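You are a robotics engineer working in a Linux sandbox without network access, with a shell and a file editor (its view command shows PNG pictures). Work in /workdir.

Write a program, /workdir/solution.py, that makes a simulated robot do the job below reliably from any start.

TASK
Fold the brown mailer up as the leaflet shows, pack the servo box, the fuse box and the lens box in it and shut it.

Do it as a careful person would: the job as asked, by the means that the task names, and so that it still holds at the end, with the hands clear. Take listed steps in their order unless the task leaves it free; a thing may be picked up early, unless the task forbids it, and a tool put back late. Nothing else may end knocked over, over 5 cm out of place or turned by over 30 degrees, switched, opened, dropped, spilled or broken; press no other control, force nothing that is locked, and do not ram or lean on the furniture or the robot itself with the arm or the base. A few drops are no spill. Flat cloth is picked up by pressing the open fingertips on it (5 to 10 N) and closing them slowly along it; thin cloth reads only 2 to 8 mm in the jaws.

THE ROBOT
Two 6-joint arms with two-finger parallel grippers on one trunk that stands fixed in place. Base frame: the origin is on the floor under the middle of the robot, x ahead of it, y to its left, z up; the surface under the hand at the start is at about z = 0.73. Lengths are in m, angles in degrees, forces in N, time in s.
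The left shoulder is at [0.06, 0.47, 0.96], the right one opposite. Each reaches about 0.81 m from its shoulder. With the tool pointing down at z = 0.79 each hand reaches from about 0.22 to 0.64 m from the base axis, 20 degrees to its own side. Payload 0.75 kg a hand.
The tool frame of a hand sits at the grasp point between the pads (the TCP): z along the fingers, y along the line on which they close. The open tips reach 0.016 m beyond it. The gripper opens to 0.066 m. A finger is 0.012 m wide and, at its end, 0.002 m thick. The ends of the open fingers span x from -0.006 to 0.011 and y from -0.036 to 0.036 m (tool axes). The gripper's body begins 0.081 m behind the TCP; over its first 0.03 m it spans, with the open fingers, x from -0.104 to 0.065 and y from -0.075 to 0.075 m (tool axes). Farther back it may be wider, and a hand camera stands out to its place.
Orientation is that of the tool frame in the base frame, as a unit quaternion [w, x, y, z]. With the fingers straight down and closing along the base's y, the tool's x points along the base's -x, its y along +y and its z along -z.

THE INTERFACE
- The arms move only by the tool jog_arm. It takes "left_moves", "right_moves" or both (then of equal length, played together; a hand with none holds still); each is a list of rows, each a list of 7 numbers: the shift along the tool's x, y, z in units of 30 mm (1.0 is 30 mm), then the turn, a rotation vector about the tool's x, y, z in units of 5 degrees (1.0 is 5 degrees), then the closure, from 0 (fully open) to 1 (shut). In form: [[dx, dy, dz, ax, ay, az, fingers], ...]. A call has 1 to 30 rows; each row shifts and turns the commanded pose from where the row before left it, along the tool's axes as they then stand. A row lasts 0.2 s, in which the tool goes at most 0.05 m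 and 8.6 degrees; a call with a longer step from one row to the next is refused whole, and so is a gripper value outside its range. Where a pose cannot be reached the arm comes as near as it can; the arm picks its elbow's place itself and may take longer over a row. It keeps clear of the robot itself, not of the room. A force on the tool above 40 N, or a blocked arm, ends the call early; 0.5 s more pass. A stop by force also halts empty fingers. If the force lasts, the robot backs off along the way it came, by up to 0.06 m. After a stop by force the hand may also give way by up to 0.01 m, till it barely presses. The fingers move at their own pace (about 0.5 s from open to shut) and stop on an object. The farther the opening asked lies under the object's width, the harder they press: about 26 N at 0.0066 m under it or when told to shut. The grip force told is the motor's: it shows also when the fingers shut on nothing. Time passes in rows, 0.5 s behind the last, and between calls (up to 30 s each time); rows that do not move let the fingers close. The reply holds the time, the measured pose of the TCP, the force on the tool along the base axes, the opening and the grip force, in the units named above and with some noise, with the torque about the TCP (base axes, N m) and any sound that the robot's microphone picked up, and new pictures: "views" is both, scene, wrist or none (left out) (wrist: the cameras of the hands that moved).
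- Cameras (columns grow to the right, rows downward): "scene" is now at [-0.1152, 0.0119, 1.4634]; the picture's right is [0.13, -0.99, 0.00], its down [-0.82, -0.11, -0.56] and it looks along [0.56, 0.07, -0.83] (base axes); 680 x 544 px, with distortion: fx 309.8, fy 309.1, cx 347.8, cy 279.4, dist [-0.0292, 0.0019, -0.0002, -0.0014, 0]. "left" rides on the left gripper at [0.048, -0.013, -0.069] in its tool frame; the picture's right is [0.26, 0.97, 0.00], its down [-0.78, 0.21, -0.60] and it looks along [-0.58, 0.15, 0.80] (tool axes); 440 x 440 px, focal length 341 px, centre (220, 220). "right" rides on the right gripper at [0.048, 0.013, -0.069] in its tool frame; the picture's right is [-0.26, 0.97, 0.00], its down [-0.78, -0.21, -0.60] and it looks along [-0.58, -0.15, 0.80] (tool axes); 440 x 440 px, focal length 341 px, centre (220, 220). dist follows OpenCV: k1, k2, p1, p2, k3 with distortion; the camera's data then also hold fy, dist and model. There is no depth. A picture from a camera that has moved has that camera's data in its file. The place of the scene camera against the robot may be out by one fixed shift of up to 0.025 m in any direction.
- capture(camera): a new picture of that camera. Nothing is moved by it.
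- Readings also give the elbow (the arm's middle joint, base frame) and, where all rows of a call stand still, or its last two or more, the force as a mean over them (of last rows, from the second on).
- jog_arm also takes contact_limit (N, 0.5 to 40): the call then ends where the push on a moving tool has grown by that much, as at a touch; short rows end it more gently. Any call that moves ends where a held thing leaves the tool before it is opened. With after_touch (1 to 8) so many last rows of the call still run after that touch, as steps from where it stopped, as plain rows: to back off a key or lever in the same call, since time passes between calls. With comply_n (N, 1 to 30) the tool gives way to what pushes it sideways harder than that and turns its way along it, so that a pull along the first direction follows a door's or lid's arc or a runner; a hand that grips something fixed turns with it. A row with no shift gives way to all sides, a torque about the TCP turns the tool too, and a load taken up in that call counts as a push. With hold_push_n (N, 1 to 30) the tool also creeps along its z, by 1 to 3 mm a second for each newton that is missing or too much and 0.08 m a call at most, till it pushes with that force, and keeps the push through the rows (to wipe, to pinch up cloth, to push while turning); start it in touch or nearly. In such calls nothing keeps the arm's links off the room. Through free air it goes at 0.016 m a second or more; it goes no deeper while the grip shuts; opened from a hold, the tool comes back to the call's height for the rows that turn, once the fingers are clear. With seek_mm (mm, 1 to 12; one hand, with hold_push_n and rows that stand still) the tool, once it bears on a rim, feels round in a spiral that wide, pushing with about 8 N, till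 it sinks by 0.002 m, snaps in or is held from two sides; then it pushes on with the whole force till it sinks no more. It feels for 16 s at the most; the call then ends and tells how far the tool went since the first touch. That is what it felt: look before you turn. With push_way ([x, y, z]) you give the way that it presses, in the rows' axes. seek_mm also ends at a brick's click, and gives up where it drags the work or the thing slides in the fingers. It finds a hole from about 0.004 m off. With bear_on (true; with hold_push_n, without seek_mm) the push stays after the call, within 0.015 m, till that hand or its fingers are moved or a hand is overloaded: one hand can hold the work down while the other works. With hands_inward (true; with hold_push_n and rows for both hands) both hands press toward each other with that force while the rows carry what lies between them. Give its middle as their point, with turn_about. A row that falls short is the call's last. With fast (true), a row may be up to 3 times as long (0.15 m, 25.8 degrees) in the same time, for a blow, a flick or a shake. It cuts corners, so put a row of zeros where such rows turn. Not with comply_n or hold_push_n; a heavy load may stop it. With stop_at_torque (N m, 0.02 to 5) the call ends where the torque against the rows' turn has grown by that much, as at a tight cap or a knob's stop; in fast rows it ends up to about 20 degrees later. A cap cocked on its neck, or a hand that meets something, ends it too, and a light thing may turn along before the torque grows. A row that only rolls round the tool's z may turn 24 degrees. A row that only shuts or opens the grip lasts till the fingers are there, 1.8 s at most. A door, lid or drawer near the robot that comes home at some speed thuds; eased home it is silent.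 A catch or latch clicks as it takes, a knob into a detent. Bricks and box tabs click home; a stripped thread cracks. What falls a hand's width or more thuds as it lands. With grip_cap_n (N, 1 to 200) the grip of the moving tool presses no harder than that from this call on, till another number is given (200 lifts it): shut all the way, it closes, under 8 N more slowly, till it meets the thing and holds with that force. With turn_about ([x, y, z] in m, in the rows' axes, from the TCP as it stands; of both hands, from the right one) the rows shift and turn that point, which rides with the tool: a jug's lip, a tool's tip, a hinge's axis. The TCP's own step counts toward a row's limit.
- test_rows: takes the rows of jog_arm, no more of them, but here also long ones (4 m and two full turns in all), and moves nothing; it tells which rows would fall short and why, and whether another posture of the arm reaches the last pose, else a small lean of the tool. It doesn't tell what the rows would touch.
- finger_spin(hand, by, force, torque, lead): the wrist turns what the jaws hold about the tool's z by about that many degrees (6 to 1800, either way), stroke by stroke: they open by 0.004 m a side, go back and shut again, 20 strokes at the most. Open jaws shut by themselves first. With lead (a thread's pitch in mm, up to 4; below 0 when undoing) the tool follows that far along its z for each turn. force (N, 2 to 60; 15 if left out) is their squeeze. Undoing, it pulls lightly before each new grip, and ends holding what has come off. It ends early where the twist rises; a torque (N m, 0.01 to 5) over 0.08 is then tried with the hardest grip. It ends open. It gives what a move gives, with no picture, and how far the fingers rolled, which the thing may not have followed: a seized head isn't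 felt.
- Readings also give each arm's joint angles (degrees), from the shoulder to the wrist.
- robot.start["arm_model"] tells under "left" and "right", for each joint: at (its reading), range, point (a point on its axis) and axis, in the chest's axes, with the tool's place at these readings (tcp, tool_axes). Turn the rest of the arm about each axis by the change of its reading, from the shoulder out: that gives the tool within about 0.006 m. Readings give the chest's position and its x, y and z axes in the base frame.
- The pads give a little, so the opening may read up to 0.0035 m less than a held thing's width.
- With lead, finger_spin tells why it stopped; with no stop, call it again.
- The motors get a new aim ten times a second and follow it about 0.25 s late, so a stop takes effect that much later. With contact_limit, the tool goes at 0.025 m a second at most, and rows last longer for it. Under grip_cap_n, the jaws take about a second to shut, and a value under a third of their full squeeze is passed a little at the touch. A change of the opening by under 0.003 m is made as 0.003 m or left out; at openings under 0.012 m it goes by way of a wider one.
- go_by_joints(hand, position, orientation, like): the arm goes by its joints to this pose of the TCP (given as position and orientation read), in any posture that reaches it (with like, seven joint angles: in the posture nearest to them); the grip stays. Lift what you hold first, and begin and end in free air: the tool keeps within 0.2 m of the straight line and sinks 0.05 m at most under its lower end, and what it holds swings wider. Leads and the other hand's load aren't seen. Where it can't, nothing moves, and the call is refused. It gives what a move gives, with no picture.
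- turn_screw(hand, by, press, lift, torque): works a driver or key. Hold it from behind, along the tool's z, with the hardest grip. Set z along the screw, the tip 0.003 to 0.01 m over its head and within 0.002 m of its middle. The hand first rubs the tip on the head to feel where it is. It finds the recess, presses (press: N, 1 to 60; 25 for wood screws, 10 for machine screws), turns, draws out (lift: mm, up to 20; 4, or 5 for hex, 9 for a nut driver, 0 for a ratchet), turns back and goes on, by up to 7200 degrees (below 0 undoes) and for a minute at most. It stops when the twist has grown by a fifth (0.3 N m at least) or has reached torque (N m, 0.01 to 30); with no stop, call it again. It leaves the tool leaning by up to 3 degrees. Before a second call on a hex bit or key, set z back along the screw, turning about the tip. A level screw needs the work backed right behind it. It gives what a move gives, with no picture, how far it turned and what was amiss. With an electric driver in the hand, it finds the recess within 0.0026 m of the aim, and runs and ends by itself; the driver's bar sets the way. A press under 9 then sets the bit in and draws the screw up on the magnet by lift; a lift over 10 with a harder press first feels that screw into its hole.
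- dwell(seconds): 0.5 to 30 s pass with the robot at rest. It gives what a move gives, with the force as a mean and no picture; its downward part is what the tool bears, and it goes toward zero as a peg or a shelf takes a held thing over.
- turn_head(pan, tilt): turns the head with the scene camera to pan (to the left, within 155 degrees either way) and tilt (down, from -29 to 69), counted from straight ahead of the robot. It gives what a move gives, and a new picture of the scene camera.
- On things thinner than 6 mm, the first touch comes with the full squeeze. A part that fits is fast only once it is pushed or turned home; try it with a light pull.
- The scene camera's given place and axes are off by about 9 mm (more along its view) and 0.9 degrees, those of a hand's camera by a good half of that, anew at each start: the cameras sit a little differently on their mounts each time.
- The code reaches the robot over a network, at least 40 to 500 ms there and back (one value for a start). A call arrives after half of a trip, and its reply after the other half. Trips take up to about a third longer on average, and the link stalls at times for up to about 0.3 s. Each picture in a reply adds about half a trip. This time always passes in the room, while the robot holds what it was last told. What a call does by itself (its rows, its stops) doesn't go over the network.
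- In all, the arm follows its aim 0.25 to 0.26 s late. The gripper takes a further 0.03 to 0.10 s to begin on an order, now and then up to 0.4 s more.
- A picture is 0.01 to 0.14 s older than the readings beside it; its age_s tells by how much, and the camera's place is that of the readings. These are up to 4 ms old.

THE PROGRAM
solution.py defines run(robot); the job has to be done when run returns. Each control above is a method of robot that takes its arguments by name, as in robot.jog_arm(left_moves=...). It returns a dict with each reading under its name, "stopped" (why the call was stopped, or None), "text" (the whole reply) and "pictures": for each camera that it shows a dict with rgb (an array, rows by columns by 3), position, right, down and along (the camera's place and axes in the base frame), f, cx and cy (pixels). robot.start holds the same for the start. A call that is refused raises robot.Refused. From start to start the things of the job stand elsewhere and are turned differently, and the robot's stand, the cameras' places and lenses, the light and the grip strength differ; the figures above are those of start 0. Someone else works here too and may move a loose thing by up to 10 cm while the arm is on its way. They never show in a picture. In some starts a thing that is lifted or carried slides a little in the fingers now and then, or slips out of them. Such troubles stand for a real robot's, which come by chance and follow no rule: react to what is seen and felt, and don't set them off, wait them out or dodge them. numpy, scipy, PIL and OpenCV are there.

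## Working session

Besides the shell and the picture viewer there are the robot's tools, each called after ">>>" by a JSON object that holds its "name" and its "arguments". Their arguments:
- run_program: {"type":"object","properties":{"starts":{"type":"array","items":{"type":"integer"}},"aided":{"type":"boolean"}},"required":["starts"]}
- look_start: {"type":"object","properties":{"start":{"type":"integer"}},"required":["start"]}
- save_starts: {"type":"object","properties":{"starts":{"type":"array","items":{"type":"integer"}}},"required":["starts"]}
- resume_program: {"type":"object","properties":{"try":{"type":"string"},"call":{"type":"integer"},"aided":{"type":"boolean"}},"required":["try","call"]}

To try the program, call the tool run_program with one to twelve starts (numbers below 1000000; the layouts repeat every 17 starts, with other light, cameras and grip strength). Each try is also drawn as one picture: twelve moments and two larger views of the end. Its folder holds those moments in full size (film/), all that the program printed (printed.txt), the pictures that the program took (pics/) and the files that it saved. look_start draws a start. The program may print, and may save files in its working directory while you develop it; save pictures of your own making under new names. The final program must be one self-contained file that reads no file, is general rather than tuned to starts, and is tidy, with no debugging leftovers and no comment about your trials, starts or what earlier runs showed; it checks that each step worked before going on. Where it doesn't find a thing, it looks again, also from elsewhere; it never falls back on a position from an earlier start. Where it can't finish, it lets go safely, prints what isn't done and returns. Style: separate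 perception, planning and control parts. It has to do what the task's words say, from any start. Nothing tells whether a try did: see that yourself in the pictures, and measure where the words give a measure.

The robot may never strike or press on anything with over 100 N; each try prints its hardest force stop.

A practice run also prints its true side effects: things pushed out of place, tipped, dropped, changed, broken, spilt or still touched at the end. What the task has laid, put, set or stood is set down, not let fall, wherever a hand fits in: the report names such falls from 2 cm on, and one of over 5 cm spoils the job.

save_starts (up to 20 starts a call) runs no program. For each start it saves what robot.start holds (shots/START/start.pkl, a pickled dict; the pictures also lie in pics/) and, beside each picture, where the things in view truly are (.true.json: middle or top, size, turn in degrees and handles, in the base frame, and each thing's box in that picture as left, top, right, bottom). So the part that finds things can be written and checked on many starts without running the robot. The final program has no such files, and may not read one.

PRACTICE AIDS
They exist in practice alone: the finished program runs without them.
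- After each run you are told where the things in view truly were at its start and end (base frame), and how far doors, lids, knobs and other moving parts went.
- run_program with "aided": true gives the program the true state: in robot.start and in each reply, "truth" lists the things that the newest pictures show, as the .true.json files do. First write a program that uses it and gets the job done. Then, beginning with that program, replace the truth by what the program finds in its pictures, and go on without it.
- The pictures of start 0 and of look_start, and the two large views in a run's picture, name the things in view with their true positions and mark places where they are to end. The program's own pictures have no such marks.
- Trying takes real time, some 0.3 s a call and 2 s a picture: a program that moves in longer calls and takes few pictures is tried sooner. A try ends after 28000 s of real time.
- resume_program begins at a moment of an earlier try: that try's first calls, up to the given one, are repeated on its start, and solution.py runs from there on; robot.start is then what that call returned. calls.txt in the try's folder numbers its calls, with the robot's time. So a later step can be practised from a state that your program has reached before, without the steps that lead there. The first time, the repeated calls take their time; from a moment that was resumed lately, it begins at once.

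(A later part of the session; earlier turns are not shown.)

```bash
cd /workdir; cat src/c_belief.py src/d_table.py
```

```text
# ----------------------------------------------------------------------------
# Perception
# ----------------------------------------------------------------------------

def white_balanced(image):
    """The image with the colour cast of its light, nearly grey parts taken out."""
    pixels = image[::4, ::4].reshape(-1, 3) + 1
    warmth = np.log(pixels[:, 0] / pixels[:, 2])
    grey = pixels[(pixels[:, 1] > 80) & (pixels.max(1) < 245) & (warmth > -0.35) & (warmth < 0.16)]
    return image / np.median(grey / grey[:, 1:2], 0) if len(grey) > 200 else image


class View:
    """A picture with the readings that belong to it."""

    def __init__(self, name, reply):
        picture = reply["pictures"][name]
        self.name, self.rgb = name, np.ascontiguousarray(picture["rgb"])
        self.focal = vec(picture["f"], picture.get("fy", picture["f"]))
        self.centre = vec(picture["cx"], picture["cy"])
        self.dist = picture.get("dist", np.zeros(5))
        self.position = vec(*picture["position"])
        self.axes = Rotation.from_matrix(np.array([picture[k] for k in ("right", "down", "along")]).T).as_matrix()
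        self.joints = {hand: read_joints(reply, hand) for hand in SIDE}
        self.opening = {hand: reply[hand + "_gripper_width"] for hand in SIDE}
        if name in SIDE:
            position, axes = read_pose(reply, name)
            self.position, self.axes = axes.T @ (self.position - position), axes.T @ self.axes
        self.smooth = white_balanced(cv2.GaussianBlur(self.rgb.astype(np.float32), (0, 0), 0.8))

    def imagined(self, joints, opening):
        """The geometry of a view that this hand's camera would have with the arms at other joint angles."""
        view = copy.copy(self)
        view.joints, view.opening = joints, opening
        return view


class Camera:
    """A view's camera at an estimated pose."""

    def __init__(self, view, position, axes):
        self.view, self.position, self.axes = view, position, axes

    def depth(self, points):
        return (points - self.position) @ self.axes[:, 2]

    def project(self, points):
        local = (points - self.position) @ self.axes
        p = local[..., :2] / np.maximum(local[..., 2:], 0.005)
        k1, k2, p1, p2 = self.view.dist[:4]
        if k1:
            p = np.clip(p, -2, 2)
            x, y, r2 = p[..., 0], p[..., 1], (p * p).sum(-1)
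            p = p * (1 + k1 * r2 + k2 * r2 * r2)[..., None] + np.stack(
                [2 * p1 * x * y + p2 * (r2 + 2 * x * x), p1 * (r2 + 2 * y * y) + 2 * p2 * x * y], -1)
        return p * self.view.focal + self.view.centre

    def gradient(self, points, normals):
        """How many pixels along `normals` the points' pictures move for each metre that they move."""
        here = self.project(points)
        return np.stack([((self.project(points + 1e-5 * d) - here) * normals).sum(-1) / 1e-5 for d in (X, Y, Z)], -1)


POSE = slice(0, 3)
FOLD = {name: 3 + k for k, name in enumerate(HINGES)}
ZEROS = {"left": slice(19, 25), "right": slice(25, 31)}
MOUNT = {"left": slice(31, 37), "right": slice(37, 43), "scene": slice(43, 49)}
FOOT = {"left": slice(49, 52), "right": slice(52, 55)}
CALIBRATION, JITTER = slice(19, 55), slice(55, 61)


class Belief:
    """Gaussian estimate of the mailer's pose and folds and of the errors in joint zeros, cameras and arm feet.

    The last six entries hold the pose error of the one picture that is being fitted.
    """

    def __init__(self):
        self.x = np.zeros(JITTER.stop)
        spread = np.full(JITTER.stop, 1e-4)
        spread[POSE] = 0.3, 0.3, 1.0
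        for hand in SIDE:
            spread[ZEROS[hand]] = np.radians([1.2, 0.7, 0.7, 3.5, 2.0, 3.0])
            spread[FOOT[hand]] = 5 * MM, 5 * MM, 2 * MM
            spread[MOUNT[hand]] = [4 * MM] * 3 + [0.007] * 3
        spread[MOUNT["scene"]] = [15 * MM] * 3 + [0.012] * 3
        self.cov = np.diag(spread ** 2)
        self.jitter = np.repeat([0.5 * MM, 0.002], 3)
        self.settled = set()

    def copy(self):
        return copy.deepcopy(self)

    def reset(self, index, value, spread):
        self.x[index] = value
        self.cov[index, :] = 0
        self.cov[:, index] = 0
        self.loosen(index, spread)

    def loosen(self, index, spread):
        extra = np.zeros(len(self.x))
        extra[index] = np.square(spread)
        self.cov += np.diag(extra)

    def spread(self, index):
        return np.sqrt(np.diag(self.cov)[index])

    def expect(self, name, degrees, spread):
        if name not in self.settled:
            self.reset(FOLD[name], np.radians(degrees), np.radians(spread))

    def settle(self, folds):
        """Takes some hinges to be locked at given angles from now on."""
        for name, angle in folds.items():
            self.expect(name, angle, 1)
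        self.settled |= set(folds)

    def knows(self, name):
        return self.spread(FOLD[name]) < np.radians(3.5)

    def doubt(self, name, spread):
        if name not in self.settled:
            self.loosen(FOLD[name], np.radians(spread))

    def unsettle(self, slip, creep):
        """Allows for the mailer having slipped (m) and for its raised folds having crept (degrees)."""
        self.loosen(POSE, (slip, slip, slip / 0.12))
        for name in HINGES:
            if any(self.fold(hinge) > 4 for hinge in lineage(name)):
                self.doubt(name, creep)

    def adopt(self, other):
        self.x, self.cov = other.x.copy(), other.cov.copy()

    def end_calibration(self):
        """Holds the robot's errors fixed from now on; what is left of them is put down to the single pictures."""
        self.reset(CALIBRATION, self.x[CALIBRATION], 1e-5)
        self.jitter = 1.6 * self.jitter

    @property
    def origin(self):
        return vec(self.x[0], self.x[1], TABLE)

    @property
    def axes(self):
        return turn(Z, self.x[2])

    def fold(self, name):
        return np.degrees(self.x[FOLD[name]])

    def frames(self, folds=None):
        angles = {name: self.x[k] for name, k in FOLD.items()}
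        angles.update({name: np.radians(angle) for name, angle in (folds or {}).items()})
        return panel_frames(self.origin, self.axes, angles)

    def point(self, u, v, z, panel="floor", folds=None):
        """Where a point of a panel is, given in flat coordinates (mm); `folds` overrides angles."""
        rotation, shift = self.frames(folds)[panel]
        return rotation @ vec(u, v, z) * MM + shift

    def arm(self, hand, joints):
        tool, axes, pivots, directions = chain(hand, joints + self.x[ZEROS[hand]])
        return tool + self.x[FOOT[hand]], axes, pivots + self.x[FOOT[hand]], directions

    def camera(self, view):
        mount, jitter = self.x[MOUNT[view.name]], self.x[JITTER]
        position, axes = view.position + mount[:3], from_rotvec(mount[3:]) @ view.axes
        if view.name in SIDE:
            tool, tool_axes = self.arm(view.name, view.joints[view.name])[:2]
            position, axes = tool + tool_axes @ position, tool_axes @ axes
        return Camera(view, position + jitter[:3], from_rotvec(jitter[3:]) @ axes)

    def jacobian(self, view, panels, points, gradients):
        """Change of measurements with the state, given their gradients in the places of panel points."""
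        rows = np.zeros((len(points), len(self.x)))

        def swing(pivot, axis):
            return (np.cross(axis, points - pivot) * gradients).sum(1)

        rows[:, :2], rows[:, 2] = gradients[:, :2], swing(self.origin, Z)
        frames = self.frames()
        for name, column in FOLD.items():
            moved = np.isin(panels, [p for p in PANELS if name in lineage(p)])
            rotation, shift = frames[name]
            rows[:, column] = moved * swing(rotation @ PANELS[name].hinge + shift, rotation @ PANELS[name].axis)
        eye, carrier = self.camera(view).position, np.eye(3)
        if view.name in SIDE:
            _, carrier, pivots, directions = self.arm(view.name, view.joints[view.name])
            rows[:, ZEROS[view.name]] = -np.stack([swing(*joint) for joint in zip(pivots, directions)], 1)
            rows[:, FOOT[view.name]] = -gradients
        for columns, axes in ((MOUNT[view.name], carrier), (JITTER, np.eye(3))):
            rows[:, columns] = -np.hstack([gradients @ axes, np.cross(points - eye, gradients) @ axes])
        return rows


def card_mask(view):
    """The pixels that have the colour of brown card."""
    red, green, blue = np.moveaxis(np.log(view.smooth + 4), 2, 0)
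    warmth = red - blue
    return (warmth > 0.22) & (warmth < 0.95) & (red - green > 0.15 * warmth) & (red - green < 0.62 * warmth)


def robot_mask(belief, view, spread=20):
    """The pixels that the robot may cover, with all that is black within `spread` pixels of its arms."""
    camera, mask = belief.camera(view), np.zeros(view.rgb.shape[:2], np.uint8)

    def cover(solid):
        between = np.vstack([(solid[:, None] * t + solid * (1 - t)).reshape(-1, 3) for t in (0.2, 0.5, 1)])
        between = between[camera.depth(between) > 0.015]
        if len(between):
            cv2.fillConvexPoly(mask, cv2.convexHull(camera.project(between).astype(np.int32)), 1)

    for hand in SIDE:
        tool, axes, pivots, _ = belief.arm(hand, view.joints[hand])
        for part in both_fingers(FINGER, view.opening[hand]) + ([] if hand == view.name else HAND_BODY):
            cover(tool + part @ axes.T)
        if hand != view.name:
            cover(np.vstack([pivots[k] + box_corners([-30] * 3, [30] * 3) for k in (2, 3)]))
    if spread:
        dark = (view.smooth.max(2) < 75) & ~card_mask(view) & (grown(mask, spread) > 0)
        mask |= cv2.morphologyEx(dark.astype(np.uint8), cv2.MORPH_OPEN, np.ones((7, 7), np.uint8))
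    for y in np.arange(-0.6, 0.6, 0.1):
        cover(np.array([(x, y + dy, PLATE_TOP) for x in (0, PLATE_FRONT) for dy in (0, 0.1)]))
    return grown(mask, 4)


def grown(mask, pixels):
    return cv2.dilate(mask, np.ones((2 * pixels + 1,) * 2, np.uint8))


class TableMap:
    """A grid over the table, seen from above; rows run along x and columns along y."""

    def __init__(self, cell, corner=(0.05, -0.5), size=(0.75, 1.2)):
        self.cell = cell
        rows, columns = np.mgrid[0:int(size[0] / cell), 0:int(size[1] / cell)]
        self.places = vec(*corner) + cell * np.stack([rows, columns], -1)
        self.xs, self.ys = self.places[:, 0, 0], self.places[0, :, 1]

    def sample(self, camera, image, height):
        points = np.dstack([self.places, np.full(self.places.shape[:2], TABLE + height)])
        pixels = np.where(camera.depth(points)[..., None] > 0.03, camera.project(points), -9)
        return cv2.remap(image.astype(np.float32), pixels.astype(np.float32), None, cv2.INTER_LINEAR)


def match_mailer(belief, view, yaws):
    """Where on the table the mailer's shape, folded as believed, best covers the card in a view: x, y and yaw."""
    grid, half, camera = TableMap(4 * MM), 90, belief.camera(view)
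    evidence = np.where(robot_mask(belief, view) | (view.smooth.max(2) < 45), 0, np.where(card_mask(view), 1, -1))
    evidence = np.pad(grid.sample(camera, evidence, 0), half)
    trial, best = belief.copy(), (-np.inf,)
    for trial.x[2] in yaws:
        shape = np.zeros((2 * half + 1,) * 2, np.uint8)
        for name, (rotation, shift) in trial.frames().items():
            rays = PANELS[name].outline @ rotation.T + shift - camera.position
            cast = camera.position + rays * (TABLE - camera.position[2]) / np.minimum(rays[:, 2:], -0.01)
            cv2.fillPoly(shape, [np.round((cast - trial.origin)[:, 1::-1] / grid.cell + half).astype(np.int32)], 1)
        scores = cv2.matchTemplate(evidence, 2 * shape.astype(np.float32) - grown(shape, 6), cv2.TM_CCORR)
        cell = np.unravel_index(np.argmax(scores), scores.shape)
        best = max(best, (scores[cell], *grid.places[cell], trial.x[2]))
    return vec(*best[1:])


Edges = namedtuple("Edges", "panels points pixels normals outline")


def visible_edges(belief, view):
    """The edge pieces that a view should show. On the mailer's outline, the normals point away from the card."""
    camera, frames = belief.camera(view), belief.frames()
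    points = np.array([flat @ frames[name][0].T + frames[name][1] for name, flat in zip(EDGE_PANELS, EDGE_POINTS)])
    pixels, depth = camera.project(points), camera.depth(points[:, 2])
    tangents = pixels[:, -1] - pixels[:, 0]
    keep = ((depth > 0.04) & (np.linalg.norm(tangents, axis=1) > 2.5)
            & np.all((pixels[:, 2] > -30) & (pixels[:, 2] < vec(*view.rgb.shape[1::-1]) + 30), 1))
    panels, points, pixels, depth, tangents = (a[keep] for a in (EDGE_PANELS, points, pixels, depth, tangents))
    middle, pixel_size = points[:, 2], depth[:, None] / view.focal[0]
    across = unit(np.cross(points[:, -1] - points[:, 0], middle - camera.position))
    probes = [middle + side * reach * across for reach in (0.3 * MM, 3 * pixel_size) for side in (-1, 1)]
    ranges, faces = cast_rays(frames, camera.position, np.vstack(probes))
    ranges, faces = ranges.reshape(4, -1), faces.reshape(4, -1, 3)
    empty = np.isinf(ranges)
    unhidden = np.abs(np.minimum(*ranges[:2]) - 1) * depth < 2.5 * MM
    outline = (empty[0] != empty[1]) & np.all(empty[:2] == empty[2:], 0)
    crease = ~empty.any(0) & (np.linalg.norm(faces[0] - faces[1], axis=1) > 0.5) & (pixel_size[:, 0] < 1.1 * MM)
    away = camera.project(middle + np.where(empty[0], -1, 1)[:, None] * MM * across) - pixels[:, 2]
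    normals = unit(tangents[:, ::-1] * (-1, 1))
    normals *= np.sign((away * normals).sum(1))[:, None]
    keep = unhidden & (outline | crease)
    return Edges(*(a[keep] for a in (panels, points, pixels, normals, outline)))


def find_steps(view, mask, edges, reach, count=4):
    """For each edge piece, the offsets of the clearest steps along its normal and their odds of being that edge."""
    offsets = np.arange(-reach - 2.0, reach + 2.1, 0.5)
    line = edges.pixels[:, :, None] + offsets[:, None] * edges.normals[:, None, None]
    where = [line[..., 1], line[..., 0]]
    hidden = map_coordinates(mask, where, order=0, cval=1).any(1)
    red, blue = (map_coordinates(view.smooth[..., k], where, order=1).mean(1) for k in (0, 2))
    signal = np.where(hidden, np.nan, np.where(edges.outline[:, None], red - blue, red))
    fall = np.nan_to_num(signal[:, :-6] - signal[:, 6:])
    fall = np.where(edges.outline[:, None], fall, np.abs(fall))
    before, at, after = fall[:, :-2], fall[:, 1:-1], fall[:, 2:]
    contrast = at / (np.maximum(red[:, 1:-7], red[:, 7:-1]) + 20)
    odds = np.where(edges.outline[:, None], 600 * (contrast - 0.09), 300 * (contrast - 0.05))
    odds = np.clip(odds, 0, np.where(edges.outline, 100, 25)[:, None])
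    odds *= (at > before) & (at >= after) & (before > 0) & (after > 0)
    fine = offsets[4:-4] + 0.25 * (before - after) / np.minimum(before - 2 * at + after, -1e-6)
    best = np.argsort(-odds / (1 + (offsets[4:-4] / reach) ** 2), 1)[:, :count]
    return np.take_along_axis(fine, best, 1), np.take_along_axis(odds, best, 1)


def best_pairing(mean, cov, rows, steps, odds, noise, width=24):
    """Pairs edge pieces with steps by a beam search over Kalman updates: the best mean, covariance and score."""
    means, covs, scores = mean[None], cov[None], np.zeros(1)
    for k in np.argsort(np.einsum("ij,jk,ik->i", rows, cov, rows) / (odds.max(1) + 1e-9)):
        gains = covs @ rows[k]
        variances = (gains @ rows[k] + noise[k] ** 2)[:, None]
        errors = steps[k] - (means @ rows[k])[:, None]
        rewards = np.log(odds[k] + 1e-9) - 0.5 * (np.log(2 * np.pi * variances) + errors ** 2 / variances)
        skip = np.where(rewards.max(1) > 1, -2.0, 0.0)
        options = scores[:, None] + np.column_stack([rewards, skip])
        parents, picks = np.unravel_index(np.argsort(-options, None)[:width], options.shape)
        alive = options[parents, picks] > options.max() - 25
        parents, picks = parents[alive], picks[alive]
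        weighted = gains[parents] / variances[parents] * (picks < len(odds[k]))[:, None]
        means = means[parents] + weighted * errors[parents, np.minimum(picks, len(odds[k]) - 1), None]
        covs = covs[parents] - weighted[:, :, None] * gains[parents, None]
        scores = options[parents, picks]
    return means[0], covs[0], scores[0]


def edge_model(belief, view, edges):
    """How the edges' places (in pixels along their normals) change with the state, and how true the model is."""
    gradients = belief.camera(view).gradient(edges.points[:, 2], edges.normals)
    error = np.where(edges.outline, 0.3, 0.6) * MM * np.linalg.norm(gradients, axis=1)
    return belief.jacobian(view, edges.panels, edges.points[:, 2], gradients), error


def uncovered(mask, edges):
    return ~map_coordinates(mask, edges.pixels.T[::-1], order=0, cval=1).any(0)


Fit = namedtuple("Fit", "belief score merit found missed")


def fit_edges(prior, view, mask, begin):
    """Fits the mailer's edges in a view, setting out from the state `begin`.

    Also gives a score for the edges found, a merit that counts those not found against it, the share of the outline
    that was found, and the panels whose outline was not.
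    """
    fit = prior.copy()
    fit.x = begin.copy()
    for slack, limit in ((1.5, 60), (1.0, 40), (0.6, 8), (0.5, 4)):
        edges = visible_edges(fit, view)
        if len(edges.panels) < 4:
            return Fit(prior, 0, 0, 0, set())
        rows, error = edge_model(fit, view, edges)
        reach = np.clip(3 * np.sqrt(np.einsum("ij,jk,ik->i", rows, prior.cov, rows).max()), 4, limit)
        steps, odds = find_steps(view, mask, edges, np.ceil(reach))
        noise = np.hypot(slack, error)
        change, fit.cov, score = best_pairing(prior.x - fit.x, prior.cov, rows, steps, odds, noise)
        fit.x = fit.x + change
    found = np.any((np.abs(steps - (rows @ change)[:, None]) < 2.5 * noise[:, None]) & (odds > 0), 1)
    merit = score - np.where(edges.outline, 1.5, 0.4) @ (uncovered(mask, edges) & ~found)
    expected = edges.outline & uncovered(mask, edges)
    found, panels = found[expected], edges.panels[expected]
    missed = {name for name in PANELS if (panels == name).sum() >= 4 and found[panels == name].mean() < 0.35}
    return Fit(fit, score, merit, found.mean() if len(found) else 1, missed)


def fit_mailer(belief, view):
    """The best fit of the mailer in a view; folds that are little known are tried from several angles."""
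    prior, mask = belief.copy(), robot_mask(belief, view)
    prior.reset(JITTER, 0, prior.jitter)
    best = fit_edges(prior, view, mask, prior.x)
    for index in FOLD.values():
        base, count = best.belief.x, int(np.degrees(prior.spread(index)) / 7.4)
        for angle in prior.x[index] + np.radians(15) * np.arange(-count, count + 1):
            if count and abs(angle - base[index]) > np.radians(7) and np.radians(-8) < angle < np.radians(135):
                begin = base.copy()
                begin[index] = angle
                best = max(best, fit_edges(prior, view, mask, begin), key=lambda fit: fit.merit)
    best.belief.reset(JITTER, 0, 1e-4)
    return best


def search_mailer(belief, view):
    """The best fit of the mailer in a view when it may lie anywhere on the table."""
    moved = belief.copy()
    moved.reset(POSE, match_mailer(belief, view, np.radians(np.arange(-180, 180, 4))), (0.02, 0.02, 0.1))
    moved.cov[POSE, POSE] += np.diag(np.square([*2 * belief.spread(MOUNT[view.name])[:2], 0]))
    return fit_mailer(moved, view)


def trusted(fit):
    return fit.score > 10 and fit.found >= (0.5 if fit.score > 25 else 0.75)


Outcome = namedtuple("Outcome", "score belief seen missed")


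def fit_in_turn(belief, views, score):
    """Fits several views one after another; `seen` names the cameras whose views fitted."""
    seen, missed = set(), set()
    for view in views:
        fit = fit_mailer(belief, view)
        missed |= fit.missed
        if trusted(fit):
            belief, score, seen = fit.belief, score + max(fit.merit, 0), seen | {view.name}
    return Outcome(score, belief, seen, missed)


def updated(belief, views, former):
    """The best outcome of fitting some views of one moment; the first is the scene camera's.

    The views are tried from the belief as it is, as it would be after a knock, and with the `former` angles of folds
    that were just worked on. Where that leaves something unexplained, they are also tried with the mailer anywhere
    on the table and with the missed panels folded otherwise.
    """
    def best_with(prior, odds):
        outcomes.extend(fit_in_turn(prior, order, odds) for order in [views, views[::-1]][:len(views)])
        return max(outcomes, key=lambda outcome: outcome.score)

    outcomes, knocked = [], belief.copy()
    knocked.unsettle(8 * MM, 5)
    best_with(belief, 0)
    best = best_with(knocked, -8)
    if former:
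        unchanged = knocked.copy()
        for name, angle in former.items():
            unchanged.expect(name, angle, 7)
        best = best_with(unchanged, -12)
    if "scene" not in best.seen:
        fit = search_mailer(knocked, views[0])
        if trusted(fit):
            knocked.reset(POSE, fit.belief.x[POSE], (8 * MM, 8 * MM, 0.07))
            best = best_with(knocked, -12)
    if best.missed:
        knocked.x = best.belief.x.copy()
        for name in {hinge for panel in best.missed for hinge in lineage(panel)}:
            knocked.doubt(name, 30 if name in best.missed and (name in former or not belief.knows(name)) else 7)
        best = best_with(knocked, -14)
    return best


FINGER_EDGES = MM * np.array([np.linspace(a, b, 9)[2:-2] for a, b in (  # the outline of a fingertip as its camera sees it
    ((11.2, 11.25, 0), (9.07, 1.5, 15.5)), ((9.07, 0, 15.5), (-1, 0, 15.5)), ((-1, 0, 15.5), (-6.88, 1.73, 0)))])


def fit_fingers(belief, view):
    """The belief with a hand camera's mount fitted to where the black fingertips appear in its view."""
    fit, mount, offsets = belief.copy(), MOUNT[view.name], np.arange(-24, 24.1, 0.5)
    for noise in (4, 2.5, 2.5):
        tool, axes = fit.arm(view.name, view.joints[view.name])[:2]
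        points, camera = tool + np.vstack(both_fingers(FINGER_EDGES, view.opening[view.name])) @ axes.T, fit.camera(view)
        pixels = camera.project(points)
        normals = unit((pixels[:, -1] - pixels[:, 0])[:, ::-1] * (-1, 1))
        inside = np.repeat(pixels[0::3, 0] + pixels[2::3, -1], 3, 0) / 2
        normals *= np.sign(((pixels[:, 2] - inside) * normals).sum(1))[:, None]
        line = pixels[:, :, None] + offsets[:, None] * normals[:, None, None]
        light = map_coordinates(view.smooth[..., 1], [line[..., 1], line[..., 0]], order=1).mean(1)
        rise = (light[:, 6:] - light[:, :-6]) * (light[:, :-6] < 70)
        peak = np.maximum(rise - 0.6 * rise.max(1, keepdims=True), 1e-9)
        gradients, rows = camera.gradient(points[:, 2], normals), np.zeros((6, len(fit.x)))
        rows[:, mount] = -np.hstack([gradients @ axes, np.cross(points[:, 2] - camera.position, gradients) @ axes])
        steps, odds = (peak @ offsets[3:-3] / peak.sum(1))[:, None], 300 * (rise.max(1, keepdims=True) > 25)
        change, fit.cov, _ = best_pairing(belief.x - fit.x, belief.cov, rows, steps, odds, np.full(6, noise))
        fit.x = fit.x + change
    return fit


def spreads_after(belief, view):
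    """The spreads that the belief would have after a view."""
    edges, cov = visible_edges(belief, view), belief.cov.copy()
    cov[JITTER, JITTER] = np.diag(belief.jitter ** 2)
    rows, error = edge_model(belief, view, edges)
    noise = np.hypot(0.5, error) * np.where(edges.outline, 1.5, 3)
    rows = (rows / noise[:, None])[uncovered(robot_mask(belief, view, 0), edges)]
    return np.sqrt(np.diag(cov - cov @ rows.T @ np.linalg.solve(rows @ cov @ rows.T + np.eye(len(rows)), rows @ cov)))


Bay = namedtuple("Bay", "right left far clearings")
Box = namedtuple("Box", "name place yaw")
BOX_SIZE = {"servo": vec(58, 36, 18) * MM, "fuse": vec(50, 34, 18) * MM, "lens": vec(44, 36, 18) * MM}
BOX_HEIGHT = 18 * MM


def survey_bay(belief, view):
    """The working place: from the table's right edge to the yellow line, and up to the leaflet's foot."""
    grid, camera = TableMap(3 * MM), belief.camera(view)
    seen = grid.sample(camera, 1 - robot_mask(belief, view), 0) > 0.99
    red, green, blue = np.moveaxis(np.log(grid.sample(camera, view.smooth, 0) + 4), 2, 0)
    plain = seen & ~(grid.sample(camera, card_mask(view), 0) > 0)
    near = (grid.xs < 0.56)[:, None]
    yellow = (plain & near & (green - blue > 0.5) & (red - green < 0.25)).sum(0) * (grid.ys > belief.x[1])
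    steps = np.abs(np.roll(green, 2, 1) - np.roll(green, -2, 1)) * (plain & np.roll(plain, 3, 1) & np.roll(plain, -3, 1))
    edge = (np.minimum(steps, 0.3) * near).sum(0) * (grid.ys < belief.x[1] - 0.15) * (grid.ys > -0.48)
    if yellow.max() < 15 or edge.max() < 2:
        return None
    right, left = grid.ys[edge.argmax()], grid.ys[yellow > 0.7 * yellow.max()].min() + 5 * MM
    middle = (grid.ys > right + 0.08) & (grid.ys < left - 0.12)
    rise = (np.roll(green, -3, 0) - green > 0.08) & plain & np.roll(plain, -3, 0)
    foot = np.flatnonzero((rise[:, middle].mean(1) > 0.4) & (grid.xs > 0.5))
    return Bay(right, left, grid.xs[foot[0]], []) if len(foot) else None


def key_colour(name, colours):
    """Where the colour that marks a box is: the servo's blue, the fuse label's red, the lens box's black."""
    red, green, blue = np.moveaxis(np.log(colours + 4), -1, 0)
    if name == "servo":
        return (blue - red > 0.55) & (blue > np.log(60))
    if name == "fuse":
        return (red - green > 0.14) & (red - green > 0.72 * (red - blue))
    grey = (np.abs(red - blue) < 0.25) & (colours[..., 1] > 0)
    return grey & (green < np.percentile(green[grey], 85) - np.log(2)) if grey.any() else grey


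def spot_boxes(belief, view, name, bay):
    """Places in and just beside the bay where a patch of the box's colour is."""
    grid, camera = TableMap(2 * MM, (0.15, bay.right - 0.01), (bay.far - 0.15, bay.left - bay.right + 0.11)), belief.camera(view)
    height = 0.8 * BOX_HEIGHT
    colours = grid.sample(camera, view.smooth, height)
    patches = key_colour(name, colours) & (grid.sample(camera, 1 - robot_mask(belief, view, 0), height) > 0.99)
    patches = cv2.morphologyEx(patches.astype(np.uint8), cv2.MORPH_CLOSE, np.ones((5, 5), np.uint8))
    _, _, stats, centres = cv2.connectedComponentsWithStats(patches)
    smallest, largest = (12, 350) if name == "fuse" else (70, 1100)
    return [grid.places[0, 0] + grid.cell * centre[::-1] for (_, _, width, length, area), centre in zip(stats, centres)
            if smallest < area < largest and 4 < min(width, length) and max(width, length) < 48]


def fit_box(belief, view, name, near, base=0.0, reach=28):
    """The box whose top best matches a hand's view within `reach` mm of a place, or None; it stands at height `base`."""
    length, width = np.round(BOX_SIZE[name][:2] / MM).astype(int)
    half, camera = reach + 42, belief.camera(view)
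    grid = TableMap(MM, near[:2] - half * MM, [(2 * half + 1.5) * MM] * 2)
    colours = grid.sample(camera, view.smooth, base + BOX_HEIGHT)
    seen = grid.sample(camera, 1 - robot_mask(belief, view, 0), base + BOX_HEIGHT) > 0.99
    key = key_colour(name, colours)
    white = ~key_colour("lens", colours) & (np.ptp(np.log(colours + 4), axis=2) < 0.2)
    layers = np.dstack([np.log(colours[..., ::2] + 8), seen, white if name == "fuse" else key]).astype(np.float32)
    inner = np.zeros((length + 1, width + 1), np.float32)
    inner[2:-2, 2:-2], inner[4:-4, 4:-4] = 1, 0
    ends, flanks = np.zeros_like(inner), np.zeros_like(inner)
    ends[[0, -1], 2:-2], flanks[2:-2, [0, -1]] = 1, 1
    best = (0,)
    for yaw in np.arange(0, 180, 1.5):
        turned = cv2.warpAffine(layers, cv2.getRotationMatrix2D((half, half), -yaw, 1), seen.shape)
        score = 0
        for axis, sides in ((0, ends), (1, flanks)):
            step = np.abs(np.roll(turned, 1, axis) - np.roll(turned, -1, axis))[..., :2].max(2)
            strength = np.where(turned[..., 2] > 0.99, step / (step + 0.06), 0.3).astype(np.float32)
            score += cv2.matchTemplate(strength, sides / sides.sum(), cv2.TM_CCORR) / 3
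        score += cv2.matchTemplate(turned[..., 3].copy(), inner / inner.sum(), cv2.TM_CCORR) / 3
        cell = np.unravel_index(score.argmax(), score.shape)
        best = max(best, (score[cell], yaw, cell[0] + length / 2 - half, cell[1] + width / 2 - half))
    score, yaw, along, across = best
    box = Box(name, vec(*near[:2], TABLE + base) + rot(Z, yaw) @ vec(along, across, 0) * MM, yaw)
    top = np.all(np.abs((grid.places - box.place[:2]) @ rot(Z, yaw)[:2, :2]) < BOX_SIZE[name][:2] / 2 - 2 * MM, 2)
    marked = key[top].mean()
    labelled = 0.05 < marked < 0.5 if name == "fuse" else 0.4 < marked < 0.95
    return box if score > 0.74 and labelled and seen[top].mean() > 0.8 else None
```

```bash
cd /workdir; cat dev/hook.py; cat dev/dry.py; cat dev/mk.py
```

```text
import pickle, base64, zlib, sys, time as _time, traceback
np.set_printoptions(precision=1, suppress=True, linewidth=200)
LOG = open('log.txt', 'w')
_print = print
def print(*a):
    LOG.write(' '.join(str(x) for x in a) + '\n'); LOG.flush()
def fmt(v, n=0): return ','.join(f'{x:.{n}f}' for x in v)
TRUE_NAME = {'front': 'front wall', 'back': 'back wall', 'lid': 'lid', 'tuck': 'tuck flap'}
for _s in SIDE:
    TRUE_NAME.update({_s + ' front ear': _s + ' front ear', _s + ' back ear': _s + ' back ear', _s + ' wing': _s + ' lid wing',
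                      _s + ' outer': _s + ' outer wall', _s + ' top': _s + ' wall top', _s + ' inner': _s + ' inner wall'})
def short(n): return ''.join(w[0] for w in n.split())
class Dev:
    calls = 0; truth = {}; seen = set(); derived = set(); log = []; step = 0; job = None
def absorb(r):
    Dev.seen = set(); Dev.derived = set()
    for t in r.get('truth', []):
        n = t['name'].replace('brown mailer ', ''); Dev.truth[n] = t; Dev.seen.add(n)
    m = Dev.truth.get('brown mailer')
    for w, sign in (('front', -1), ('back', 1)):
        ears = [Dev.truth[f'{s} {w} ear'] for s in SIDE if f'{s} {w} ear' in Dev.seen]
        if m and ears and w + ' wall' not in Dev.seen and Dev.truth.get(w + ' wall', {}).get('now', 0) > 30:
            a = np.mean([vec(*e['axis']) * np.sign(e['axis'][2]) for e in ears], 0); u = rot(Z, m['yaw'] + 90) @ X
            Dev.truth[w + ' wall'] = dict(Dev.truth[w + ' wall'], now=round(float(np.degrees(np.arctan2(a[2], sign * a @ u))), 1)); Dev.derived.add(w + ' wall')
def true_folds(seen=False): return {n: Dev.truth[t]['now'] for n, t in TRUE_NAME.items() if t in Dev.truth and (not seen or t in Dev.seen | Dev.derived)}
def true_text():
    m = Dev.truth.get('brown mailer')
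    if not m: return ''
    return f"M{fmt(1000*vec(*m['centre'][:2]))},{wrap(m['yaw']+90, 360):.0f}" + (f",t{m['tilt']:.0f} " if m['tilt'] > 0.9 else ' ') + ' '.join(f"{short(n)}={a:.0f}" for n, a in true_folds(True).items() if abs(a) > 1.9)
SKIP = {'call', 'play', 'follow', 'move', 'go', 'view', 'act', '<lambda>', 'ensure', 'reach_fold', '<listcomp>', 'run', '<module>', 'logged_look', 'checked_ensure', 'logged_move', 'shift', 'command_by_joints', 'main', 'logged_sight'}
def tag():
    names, f = [], sys._getframe(1)
    while f:
        if f.f_code.co_filename == tag.__code__.co_filename and f.f_code.co_name not in SKIP: names.append(f.f_code.co_name)
        f = f.f_back
    return '/'.join(names[::-1][1:][-3:])
_call = Rig.call
def call(self, name, **kw):
    r = _call(self, name, **kw); Dev.calls += 1; absorb(r)
    hands = [h for h in SIDE if h + '_moves' in kw]
    Dev.log.append(dict(n=Dev.calls, name=name, reply={k: (v if k != 'pictures' else {c: {a: b for a, b in p.items() if a != 'rgb'} for c, p in v.items()}) for k, v in r.items() if k not in ('truth',)}, truth=dict(Dev.truth), seen=set(Dev.seen), x=self.belief.x.copy(), cov=self.belief.cov.copy() if name == 'capture' else None,
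                        arms={h: (self.arms[h].joints.copy(), self.arms[h].slack.copy(), self.arms[h].push.copy()) for h in hands}, tag=tag()))
    extra = [l[:110] for l in r['text'].split('\n') if not l.startswith(('time', 'left_', 'right_', 'chest', 'head pan', 'left joints allow', 'right joints allow')) and 'stops so far' not in l]
    if name == 'capture': Dev.pictures.append((kw['camera'], true_folds(True))); return r
    out = f"#{Dev.calls} {tag()}"
    for h in hands:
        out += f" {h[0]}:{fmt(1000*self.belief.axes.T@(self.tip(h)-self.belief.origin))} e{fmt(1000*self.lag(h))} F{fmt(r[h+'_contact_force'])} w{1000*self.opening(h):.1f}/{r[h+'_finger_force']:.0f}"
    print(out, '|', true_text(), *(['!!'] + extra if extra and name == 'jog_arm' else []))
    return r
Rig.call = call
Dev.pictures = []
def true_pose(b):
    m = Dev.truth['brown mailer']; src = [vec(0, 0)]; dst = [vec(*m['centre'][:2])]
    piv = {'front': (-56.5, 0), 'back': (56.5, 0), 'left outer': (0, 93), 'right outer': (0, -93)}
    for n, p in piv.items():
        if TRUE_NAME[n] in Dev.seen: src.append(vec(*p) * MM); dst.append(vec(*Dev.truth[TRUE_NAME[n]]['pivot'][:2]))
    src, dst = np.array(src), np.array(dst); a, c = src - src.mean(0), dst - dst.mean(0); y0 = np.radians(m['yaw'] + 90)
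    yaw = np.arctan2((a[:, 0] * c[:, 1] - a[:, 1] * c[:, 0]).sum() + 0.004 * np.sin(y0), (a * c).sum() + 0.004 * np.cos(y0))
    return vec(*(dst.mean(0) - turn(Z, yaw)[:2, :2] @ src.mean(0)), yaw)
_look = Skills.look
def logged_look(self, *hands, **kw):
    Dev.pictures = []; t = _time.process_time(); o = _look(self, *hands, **kw); b = self.belief
    seen = {}
    for _, folds in Dev.pictures: seen.update(folds)
    text = ''
    if 'brown mailer' in Dev.truth:
        d = b.x[POSE] - true_pose(b); text = f"dP{fmt(1000*d[:2],1)},{np.degrees(wrap(d[2])):.1f} "
    for n in HINGES:
        true = seen.get(n); s = np.degrees(b.spread(FOLD[n]))
        if n in b.settled and (true is None or abs(b.fold(n) - true) < 12): continue
        if true is not None and abs(b.fold(n) - true) > 2.5:
            text += f"{short(n)}={b.fold(n):.0f}~{s:.0f}({true:.0f})! "
            if abs(b.fold(n) - true) > max(5, 3 * s):
                text += 'FALSE '
                if CHEAT: b.expect(n, true, 2)
        elif s > 3: text += f"{short(n)}={b.fold(n):.0f}~{s:.0f} "
    print(f"#{Dev.calls} LOOK {tag()} {','.join(hands)} {_time.process_time()-t:.1f}s {text}" + (f"unseen {set(('scene',)+hands)-o.seen} " if len(o.seen) <= len(hands) else '') + (f"missed {[short(m) for m in o.missed]}" if o.missed else ''))
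    return o
Skills.look = logged_look
_sight = Boxes.sight_box
def logged_sight(self, hand, name, near):
    ok = _sight(self, hand, name, near); t = next((t for n, t in Dev.truth.items() if n.startswith(name)), None); text = ''
    if ok: box = self.boxes[name]; text = f"{fmt(1000*box.place[:2])},{box.yaw:.0f}"
    if t: text += f" true {fmt(1000*vec(*t['centre']))},{t['yaw']:.0f}" + (f" tilt {t['tilt']:.0f}" if t.get('tilt', 0) > 1 else '')
    print(f"#{Dev.calls} SIGHT {tag()} {hand} {name} {ok} {text}")
    return ok
Boxes.sight_box = logged_sight
def checkpoint(job, name):
    rig = job.rig
    arms = {h: dict(a.__dict__, goal=tuple(a.goal), command=tuple(a.command)) for h, a in rig.arms.items()}
    views = {c: dict(v.__dict__, rgb=v.rgb.shape, smooth=None) for c, v in job.last_views.items()}
    extra = {k: v for k, v in job.__dict__.items() if k not in ('rig', 'belief', 'bay', 'boxes', 'last_views')}
    pickle.dump(dict(time=rig.reply['time'], calls=Dev.calls, step=Dev.step, truth=Dev.truth, belief=rig.belief.__dict__, arms=arms, clicks=rig.clicks, views=views, extra=extra,
                     bay=job.bay and tuple(job.bay), boxes={n: tuple(b) for n, b in job.boxes.items()}), open(f'state_{Dev.calls}.pkl', 'wb'))
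    print(f"== {Dev.calls} t={rig.reply['time']:.0f} {name}", true_text())
class Abort(Exception): pass
Dev.tries = {}; Dev.first = 0; BUDGET = 1100; RETRIES = 2
_ensure = Skills.ensure
def checked_ensure(self, aim, done, act, *a, **kw):
    def main():
        Dev.tries[aim] = Dev.tries.get(aim, 0) + 1
        checkpoint(self, aim)
        if Dev.calls - Dev.first > BUDGET or (Dev.tries[aim] > RETRIES and not aim.startswith(('move', 'tow', 'fold the back part', 'pack'))): raise Abort(aim)
        act()
    return _ensure(self, aim, done, main, *a, **kw)
Skills.ensure = checked_ensure
def begin(robot):
    job = Job(robot); rig = job.rig
    if STATES and robot.start['time'] > 1:
        s = pickle.loads(zlib.decompress(base64.b64decode(STATES[min(STATES, key=lambda t: abs(t - robot.start['time']))])))
        Dev.calls, Dev.truth, Dev.step, rig.clicks = s['calls'], s['truth'], s['step'], s['clicks']; rig.belief.__dict__.update(s['belief']); job.__dict__.update(s['extra'])
        for h, a in s['arms'].items(): rig.arms[h].__dict__.update(a, goal=Pose(*a['goal']), command=Pose(*a['command']))
        job.bay = s['bay'] and Bay(*s['bay']); job.boxes = {n: Box(*b) for n, b in s['boxes'].items()}
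        for c, v in s['views'].items():
            job.last_views[c] = View.__new__(View); job.last_views[c].__dict__.update(v, rgb=np.zeros(v['rgb'], np.uint8))
    absorb(robot.start); Dev.first = Dev.calls
    return job
def run(robot):
    job = Dev.job = begin(robot); steps = job.steps(); result = 'DONE'
    try:
        for Dev.step in range(Dev.step, min(UPTO, len(steps))):
            checkpoint(job, 'STEP ' + steps[Dev.step][0]); steps[Dev.step][1]()
        Dev.step += 1; checkpoint(job, 'END')
        if UPTO >= len(steps): job.let_go()
    except (Failure, Abort) as failure:
        result = f'STOPPED in {steps[min(Dev.step, len(steps) - 1)][0]}: {failure}'
    except Exception:
        print(traceback.format_exc()); result = 'CRASH'
    print('RESULT', result, f"t={job.rig.reply['time']:.0f} cpu={_time.process_time():.0f}", true_text()); _print(result)
    pickle.dump(Dev.log, open('log.pkl', 'wb'))
_move = Rig.move
def logged_move(self, paths, *a, **kw):
    if self.belief.spread(POSE)[0] < 0.02 and NEAR:
        fr = self.belief.frames(); up = [n for n in PANELS if fr[n][0][2, 2] < 0.95]; low = {}
        fine = subdivide({h: [self.goal(h)] + list(p) for h, p in paths.items()}, 0.02, 10)
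        for h, path in fine.items():
            o = OTHER[h]; tree = cKDTree(body_cloud(fine[o][-1] if o in fine else self.goal(o)))
            for p in path:
                B = body_cloud(p); g = {short(n): panel_gap(fr, n, B) for n in up}
                g['table'] = B[:, 2].min() - TABLE; g['hand'] = tree.query(B[::3], distance_upper_bound=0.03)[0].min()
                g['plate'] = np.hypot(np.maximum(B[:, 0] - 0.18, 0), np.maximum(B[:, 2] - 0.83, 0)).min()
                for k, v in g.items(): low[h[0] + ':' + k] = min(low.get(h[0] + ':' + k, 1), v)
        bad = [f'{k}={1000*v:.0f}' for k, v in low.items() if v < 0.004]
        if bad: print('   near', *bad)
    return _move(self, paths, *a, **kw)
Rig.move = logged_move
NEAR = True
CHEAT = False
"""Kinematic dry run: no pictures, folds as expected."""
import sys; sys.path.insert(0,'/workdir/dev')
from lib import *
import lib
NS=Job.__init__.__globals__
BAYS={}; QUICK='-q' in sys.argv; sys.argv=[a for a in sys.argv if a!='-q']
class Refused(Exception): pass
class Fake:
    Refused=Refused
    def __init__(s,start):
        s.start=pickle.load(open(f'/workdir/shots/{start}/start.pkl','rb')); s.n=0; s.t=0
        s.cmd={h:Pose(*read_pose(s.start,h),0.0) for h in SIDE}; s.q={h:read_joints(s.start,h) for h in SIDE}; s.width={h:None for h in SIDE}
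    def reply(s):
        s.n+=1; r=dict(stopped=None,text='')
        for h in SIDE:
            q=s.q[h]; tool,axes,piv,d=chain(h,q); sag=SAG_PER_METRE*(d*np.cross(tool-0.12*axes[:,2]-piv,-Z)).sum(1); q=q+sag
            p,a=chain(h,q)[:2]; x,y,z,w=Rotation.from_matrix(a).as_quat(); k=-SIDE[h]; j=np.degrees(q)
            r.update({h+'_wrist_torque':np.zeros(3),h+'_position':p,h+'_orientation':(w,x,y,z),h+'_joint angles':[k*j[0],j[1],0,j[2],k*j[3],j[4],k*j[5]],h+'_gripper_width':0.055 if s.cmd[h].grip==1 and 'nip' in where() else 0.009 if s.cmd[h].grip==1 and 'pinch_wall' in where() else FULL_OPENING*(1-s.cmd[h].grip),h+'_contact_force':np.zeros(3)})
        return r
    def jog_arm(s,**kw):
        for h in SIDE:
            for row in kw.get(h+'_moves',[]):
                c=s.cmd[h]; s.cmd[h]=Pose(c.position+c.axes@vec(*row[:3])*0.03,c.axes@from_rotvec(np.radians(vec(*row[3:6])*5)),row[6]); s.t+=0.2
                q=inverse_kinematics(h,*s.cmd[h][:2],s.q[h])
                if q is None: raise Failure('OUT OF REACH')
                if np.abs(q-s.q[h]).max()>np.radians(25) or np.any(np.abs(q)>np.radians([175,105,165,178,128,178])): s.warn=getattr(s,'warn',0)+1; s.warn<4 and print('   joints',h,where(),np.degrees(q).round(),np.degrees(np.abs(q-s.q[h]).max()).round())
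                s.q[h]=q
        s.t+=0.7; return s.reply()
    def go_by_joints(s,hand,position,orientation,**kw):
        w,x,y,z=orientation; s.cmd[hand]=Pose(vec(*position),Rotation.from_quat([x,y,z,w]).as_matrix(),s.cmd[hand].grip); s.q[hand]=upright_joints(hand,*s.cmd[hand][:2]); return s.reply()
    def dwell(s,seconds): s.t+=seconds; return s.reply()
def where():
    f=sys._getframe(); out=[]
    while f:
        if isinstance(f.f_locals.get('self'),Job) and f.f_code.co_name not in('ensure','reach_fold','<lambda>','act'): out.append(f.f_code.co_name)
        f=f.f_back
    return '/'.join(out[::-1][-3:])
class Dry(Job):
    def setup(s,start,bay,rng=None):
        T={t['name']:t for t in json.load(open(f'/workdir/shots/{start}/pics/000_scene.true.json'))['things']}
        m=T['brown mailer']; s.belief.reset(POSE,vec(*m['centre'][:2],np.radians(m['yaw']+90)),1e-3); s.bay=bay
        s.belief.reset(CALIBRATION,0,1e-4)
        s.true={n:Box(n,vec(*T[n+' box']['centre'][:2],TABLE),T[n+' box']['yaw']) for n in BOX_SIZE}
        for c in ('scene','left','right'): s.last_views[c]=View(c,s.rig.reply)
        for h in SIDE: s.rig.jump(h,home(h))
        s.log=[]
    def get_bearings(s): s.calibrate(CALIBRATION_VIEWS)
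    def look(s,*h,slip=0,earlier=()):
        for k in FOLD.values(): s.belief.reset(k,s.belief.x[k],0.01 if s.belief.x[k] else 1e-4)
        s.belief.reset(POSE,s.belief.x[POSE],1e-3)
        for c in h: s.last_views[c]=s.last_views[c].imagined({k:read_joints(s.rig.reply,k) for k in SIDE},{k:s.rig.opening(k) for k in SIDE})
        return Outcome(0,s.belief,set(),set())
    def find_box(s,name):
        if not s.inspect(name,s.true[name].place): raise Failure('cannot inspect '+name)
    def sight_box(s,hand,name,near): s.boxes[name]=s.true[name]; return True
    def check_boxes(s,names): [s.box(n) for n in names]
    def measure(s,hand,hinges,least=2):
        if QUICK: s.look()
        else: super().measure(hand,hinges,least)
    def holds(s,h,w): return True
    def lock_wall(s,hand): super().lock_wall(hand); s.rig.clicks+=2
    def transfer(s,name,grasp,target,inside=False):
        print(f'   {"pack" if inside else "PARK"} {name} {tuple(grasp)} {s.boxes[name].place[:2].round(3)} -> {target.place[:2].round(3)} {target.yaw%180:.0f}')
        old=s.pick; 
        def pick(n,g):
            ok=old(n,g); s.true[name]=target; return ok
        s.pick=pick
        try: super().transfer(name,grasp,target,inside)
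        finally: del s.pick
def main(start,upto=99):
    r=Fake(start); j=Dry(r); j.setup(start,Bay(*BAYS[start],[])); t=time.time(); print('start',start,np.round(j.bay[:3],3),j.lead)
    for name,step in j.steps()[:upto]:
        try: step()
        except Failure as f: print('  FAILED',name,f); break
    print(f'  calls {r.n} sim {r.t:.0f}s cpu {time.time()-t:.0f}s')
if __name__=='__main__':
    BAYS.update(pickle.load(open('/workdir/dev/bays.pkl','rb')))
    upto=int(sys.argv[1])
    for s in sys.argv[2:]: main(int(s),upto)
#!/usr/bin/env python3
"""mk.py [UPTO [run call]...] [NAME=value...] | final: src (+ hook) -> solution.py"""
import sys,glob,zlib,base64,pickle,py_compile
src=''.join(open(f).read() for f in sorted(glob.glob('/workdir/src/[a-y]_*.py')))
if sys.argv[1:2]==['final']:
    open('/workdir/solution.py','w').write(src); py_compile.compile('/workdir/solution.py',doraise=True); sys.exit()
opts=[a for a in sys.argv[1:] if '=' in a]; args=[a for a in sys.argv[1:] if '=' not in a]
states={}; upto=int(args[0]) if args else 99
for run,n in zip(args[1::2],args[2::2]):
    d=sorted(glob.glob('/workdir/runs/'+run+'*'))[0]; raw=open(f'{d}/state_{n}.pkl','rb').read(); s=pickle.loads(raw)
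    t=s.get('time') or next(e for e in pickle.load(open(d+'/log.pkl','rb')) if e['n']==int(n))['reply']['time']
    states[float(t)]=base64.b64encode(zlib.compress(raw)).decode(); print('resume',d.split('/')[-1],'call',s['calls'],'t',t)
open('/workdir/solution.py','w').write(src+f'\nSTATES={states!r}\nUPTO={upto}\n'+open('/workdir/dev/hook.py').read()+'\n'.join(opts)+'\n')
py_compile.compile('/workdir/solution.py',doraise=True)
```

```bash
cd /workdir; export OMP_NUM_THREADS=1; cat dev/lib.py | head -30; (python3 dev/dry.py -q 99 0 12 2>&1 | cut -c1-170 | head -30) & (python3 dev/dry.py -q 99 7 11 2>&1 | cut -c1-170 | head -30); wait; grep -n "re\.\(search\|match\)" src/*.py | head
```

```text
import glob,pickle,sys,time,json
def load(extra=()):
    ns={}
    for f in sorted(glob.glob('/workdir/src/[a-y]_*.py'))+list(extra): exec(compile(open(f).read(),f,'exec'),ns)
    return ns
globals().update({k:v for k,v in load().items() if not k.startswith('__')})
np.set_printoptions(precision=3,suppress=True,linewidth=200)
def solve(hand,pose,near=None):
    s=SIDE[hand]
    if near is None:
        near=np.radians([-s*55,0,90,0,60,0]); q=inverse_kinematics(hand,pose.position,pose.axes,near)
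        if q is None: return None
        if q[4]<0: q=q+[0,0,0,np.pi,0,np.pi]; q[4]*=-1
        q[3]=wrap(q[3]); q[5]=wrap(q[5]); return q
    return inverse_kinematics(hand,pose.position,pose.axes,near)
def mk(x=0.385,y=0.0,yaw=0,**f):
    b=Belief(); b.x[:3]=x,y,np.radians(yaw)
    for n,a in f.items():
        for m in HINGES:
            if ''.join(w[0] for w in m.split())==n: b.x[FOLD[m]]=np.radians(a)
    return b
def gaps(b,pose,folds=None,touch=(),other=None,tipfree=0.0):
    fr=b.frames(folds); F=finger_cloud(pose); B=body_cloud(pose); tipp=pose.position+pose.axes@TIP
    Fs=F[(tipp-F)@pose.axes[:,2]>=tipfree-1e-9][::3]; out={}
    for n in PANELS:
        out[n]=panel_gap(fr,n,B if n in touch else np.vstack([B,Fs]))
    out['table']=B[:,2].min()-TABLE
    out['plate']=np.hypot(np.maximum(B[:,0]-0.18,0),np.maximum(B[:,2]-0.83,0)).min()
    if other is not None: out['hand']=cKDTree(np.vstack([body_cloud(other),finger_cloud(other)[::8]])).query(np.vstack([B,F[::8]]),distance_upper_bound=0.06)[0].min()
    return out
start 7 [-0.378  0.252  0.655] right
Traceback (most recent call last):
  File "/workdir/dev/dry.py", line 79, in <module>
    for s in sys.argv[2:]: main(int(s),upto)
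                           ~~~~^^^^^^^^^^^^^
  File "/workdir/dev/dry.py", line 73, in main
    try: step()
         ~~~~^^
  File "/workdir/dev/dry.py", line 47, in get_bearings
    def get_bearings(s): s.calibrate(CALIBRATION_VIEWS)
                         ~~~~~~~~~~~^^^^^^^^^^^^^^^^^^^
  File "/workdir/src/n_job.py", line 55, in calibrate
    pose = vantage_near(self.obstacles(hand), self.belief.point(u, SIDE[hand] * v, 0), distance, *angles)
  File "/workdir/src/f_plan.py", line 215, in vantage_near
    return next((pose for pose in poses if obstacles.room_at(pose) > room), None)
  File "/workdir/src/f_plan.py", line 215, in <genexpr>
    return next((pose for pose in poses if obstacles.room_at(pose) > room), None)
                                           ~~~~~~~~~~~~~~~~~^^^^^^
  File "/workdir/src/f_plan.py", line 139, in room_at
    joints = reachable_joints(self.hand, pose)
  File "/workdir/src/f_plan.py", line 79, in reachable_joints
    return q if q is not None and np.all((q > JOINT_RANGE[:, 0]) & (q < JOINT_RANGE[:, 1])) else None
                                          ^^^^^^^^^^^^^^^^^^^^^
ValueError: operands could not be broadcast together with shapes (6,) (2,) 
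start 0 [-0.228  0.402  0.655] left
Traceback (most recent call last):
  File "/workdir/dev/dry.py", line 79, in <module>
    for s in sys.argv[2:]: main(int(s),upto)
                           ~~~~^^^^^^^^^^^^^
  File "/workdir/dev/dry.py", line 73, in main
    try: step()
         ~~~~^^
  File "/workdir/dev/dry.py", line 47, in get_bearings
    def get_bearings(s): s.calibrate(CALIBRATION_VIEWS)
                         ~~~~~~~~~~~^^^^^^^^^^^^^^^^^^^
  File "/workdir/src/n_job.py", line 55, in calibrate
    pose = vantage_near(self.obstacles(hand), self.belief.point(u, SIDE[hand] * v, 0), distance, *angles)
  File "/workdir/src/f_plan.py", line 215, in vantage_near
    return next((pose for pose in poses if obstacles.room_at(pose) > room), None)
  File "/workdir/src/f_plan.py", line 215, in <genexpr>
    return next((pose for pose in poses if obstacles.room_at(pose) > room), None)
                                           ~~~~~~~~~~~~~~~~~^^^^^^
  File "/workdir/src/f_plan.py", line 139, in room_at
    joints = reachable_joints(self.hand, pose)
  File "/workdir/src/f_plan.py", line 79, in reachable_joints
    return q if q is not None and np.all((q > JOINT_RANGE[:, 0]) & (q < JOINT_RANGE[:, 1])) else None
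                                          ^^^^^^^^^^^^^^^^^^^^^
ValueError: operands could not be broadcast together with shapes (6,) (2,) 
src/k_control.py:151:        row = re.search(r"stopped in row (\d+)", reply["text"])
```

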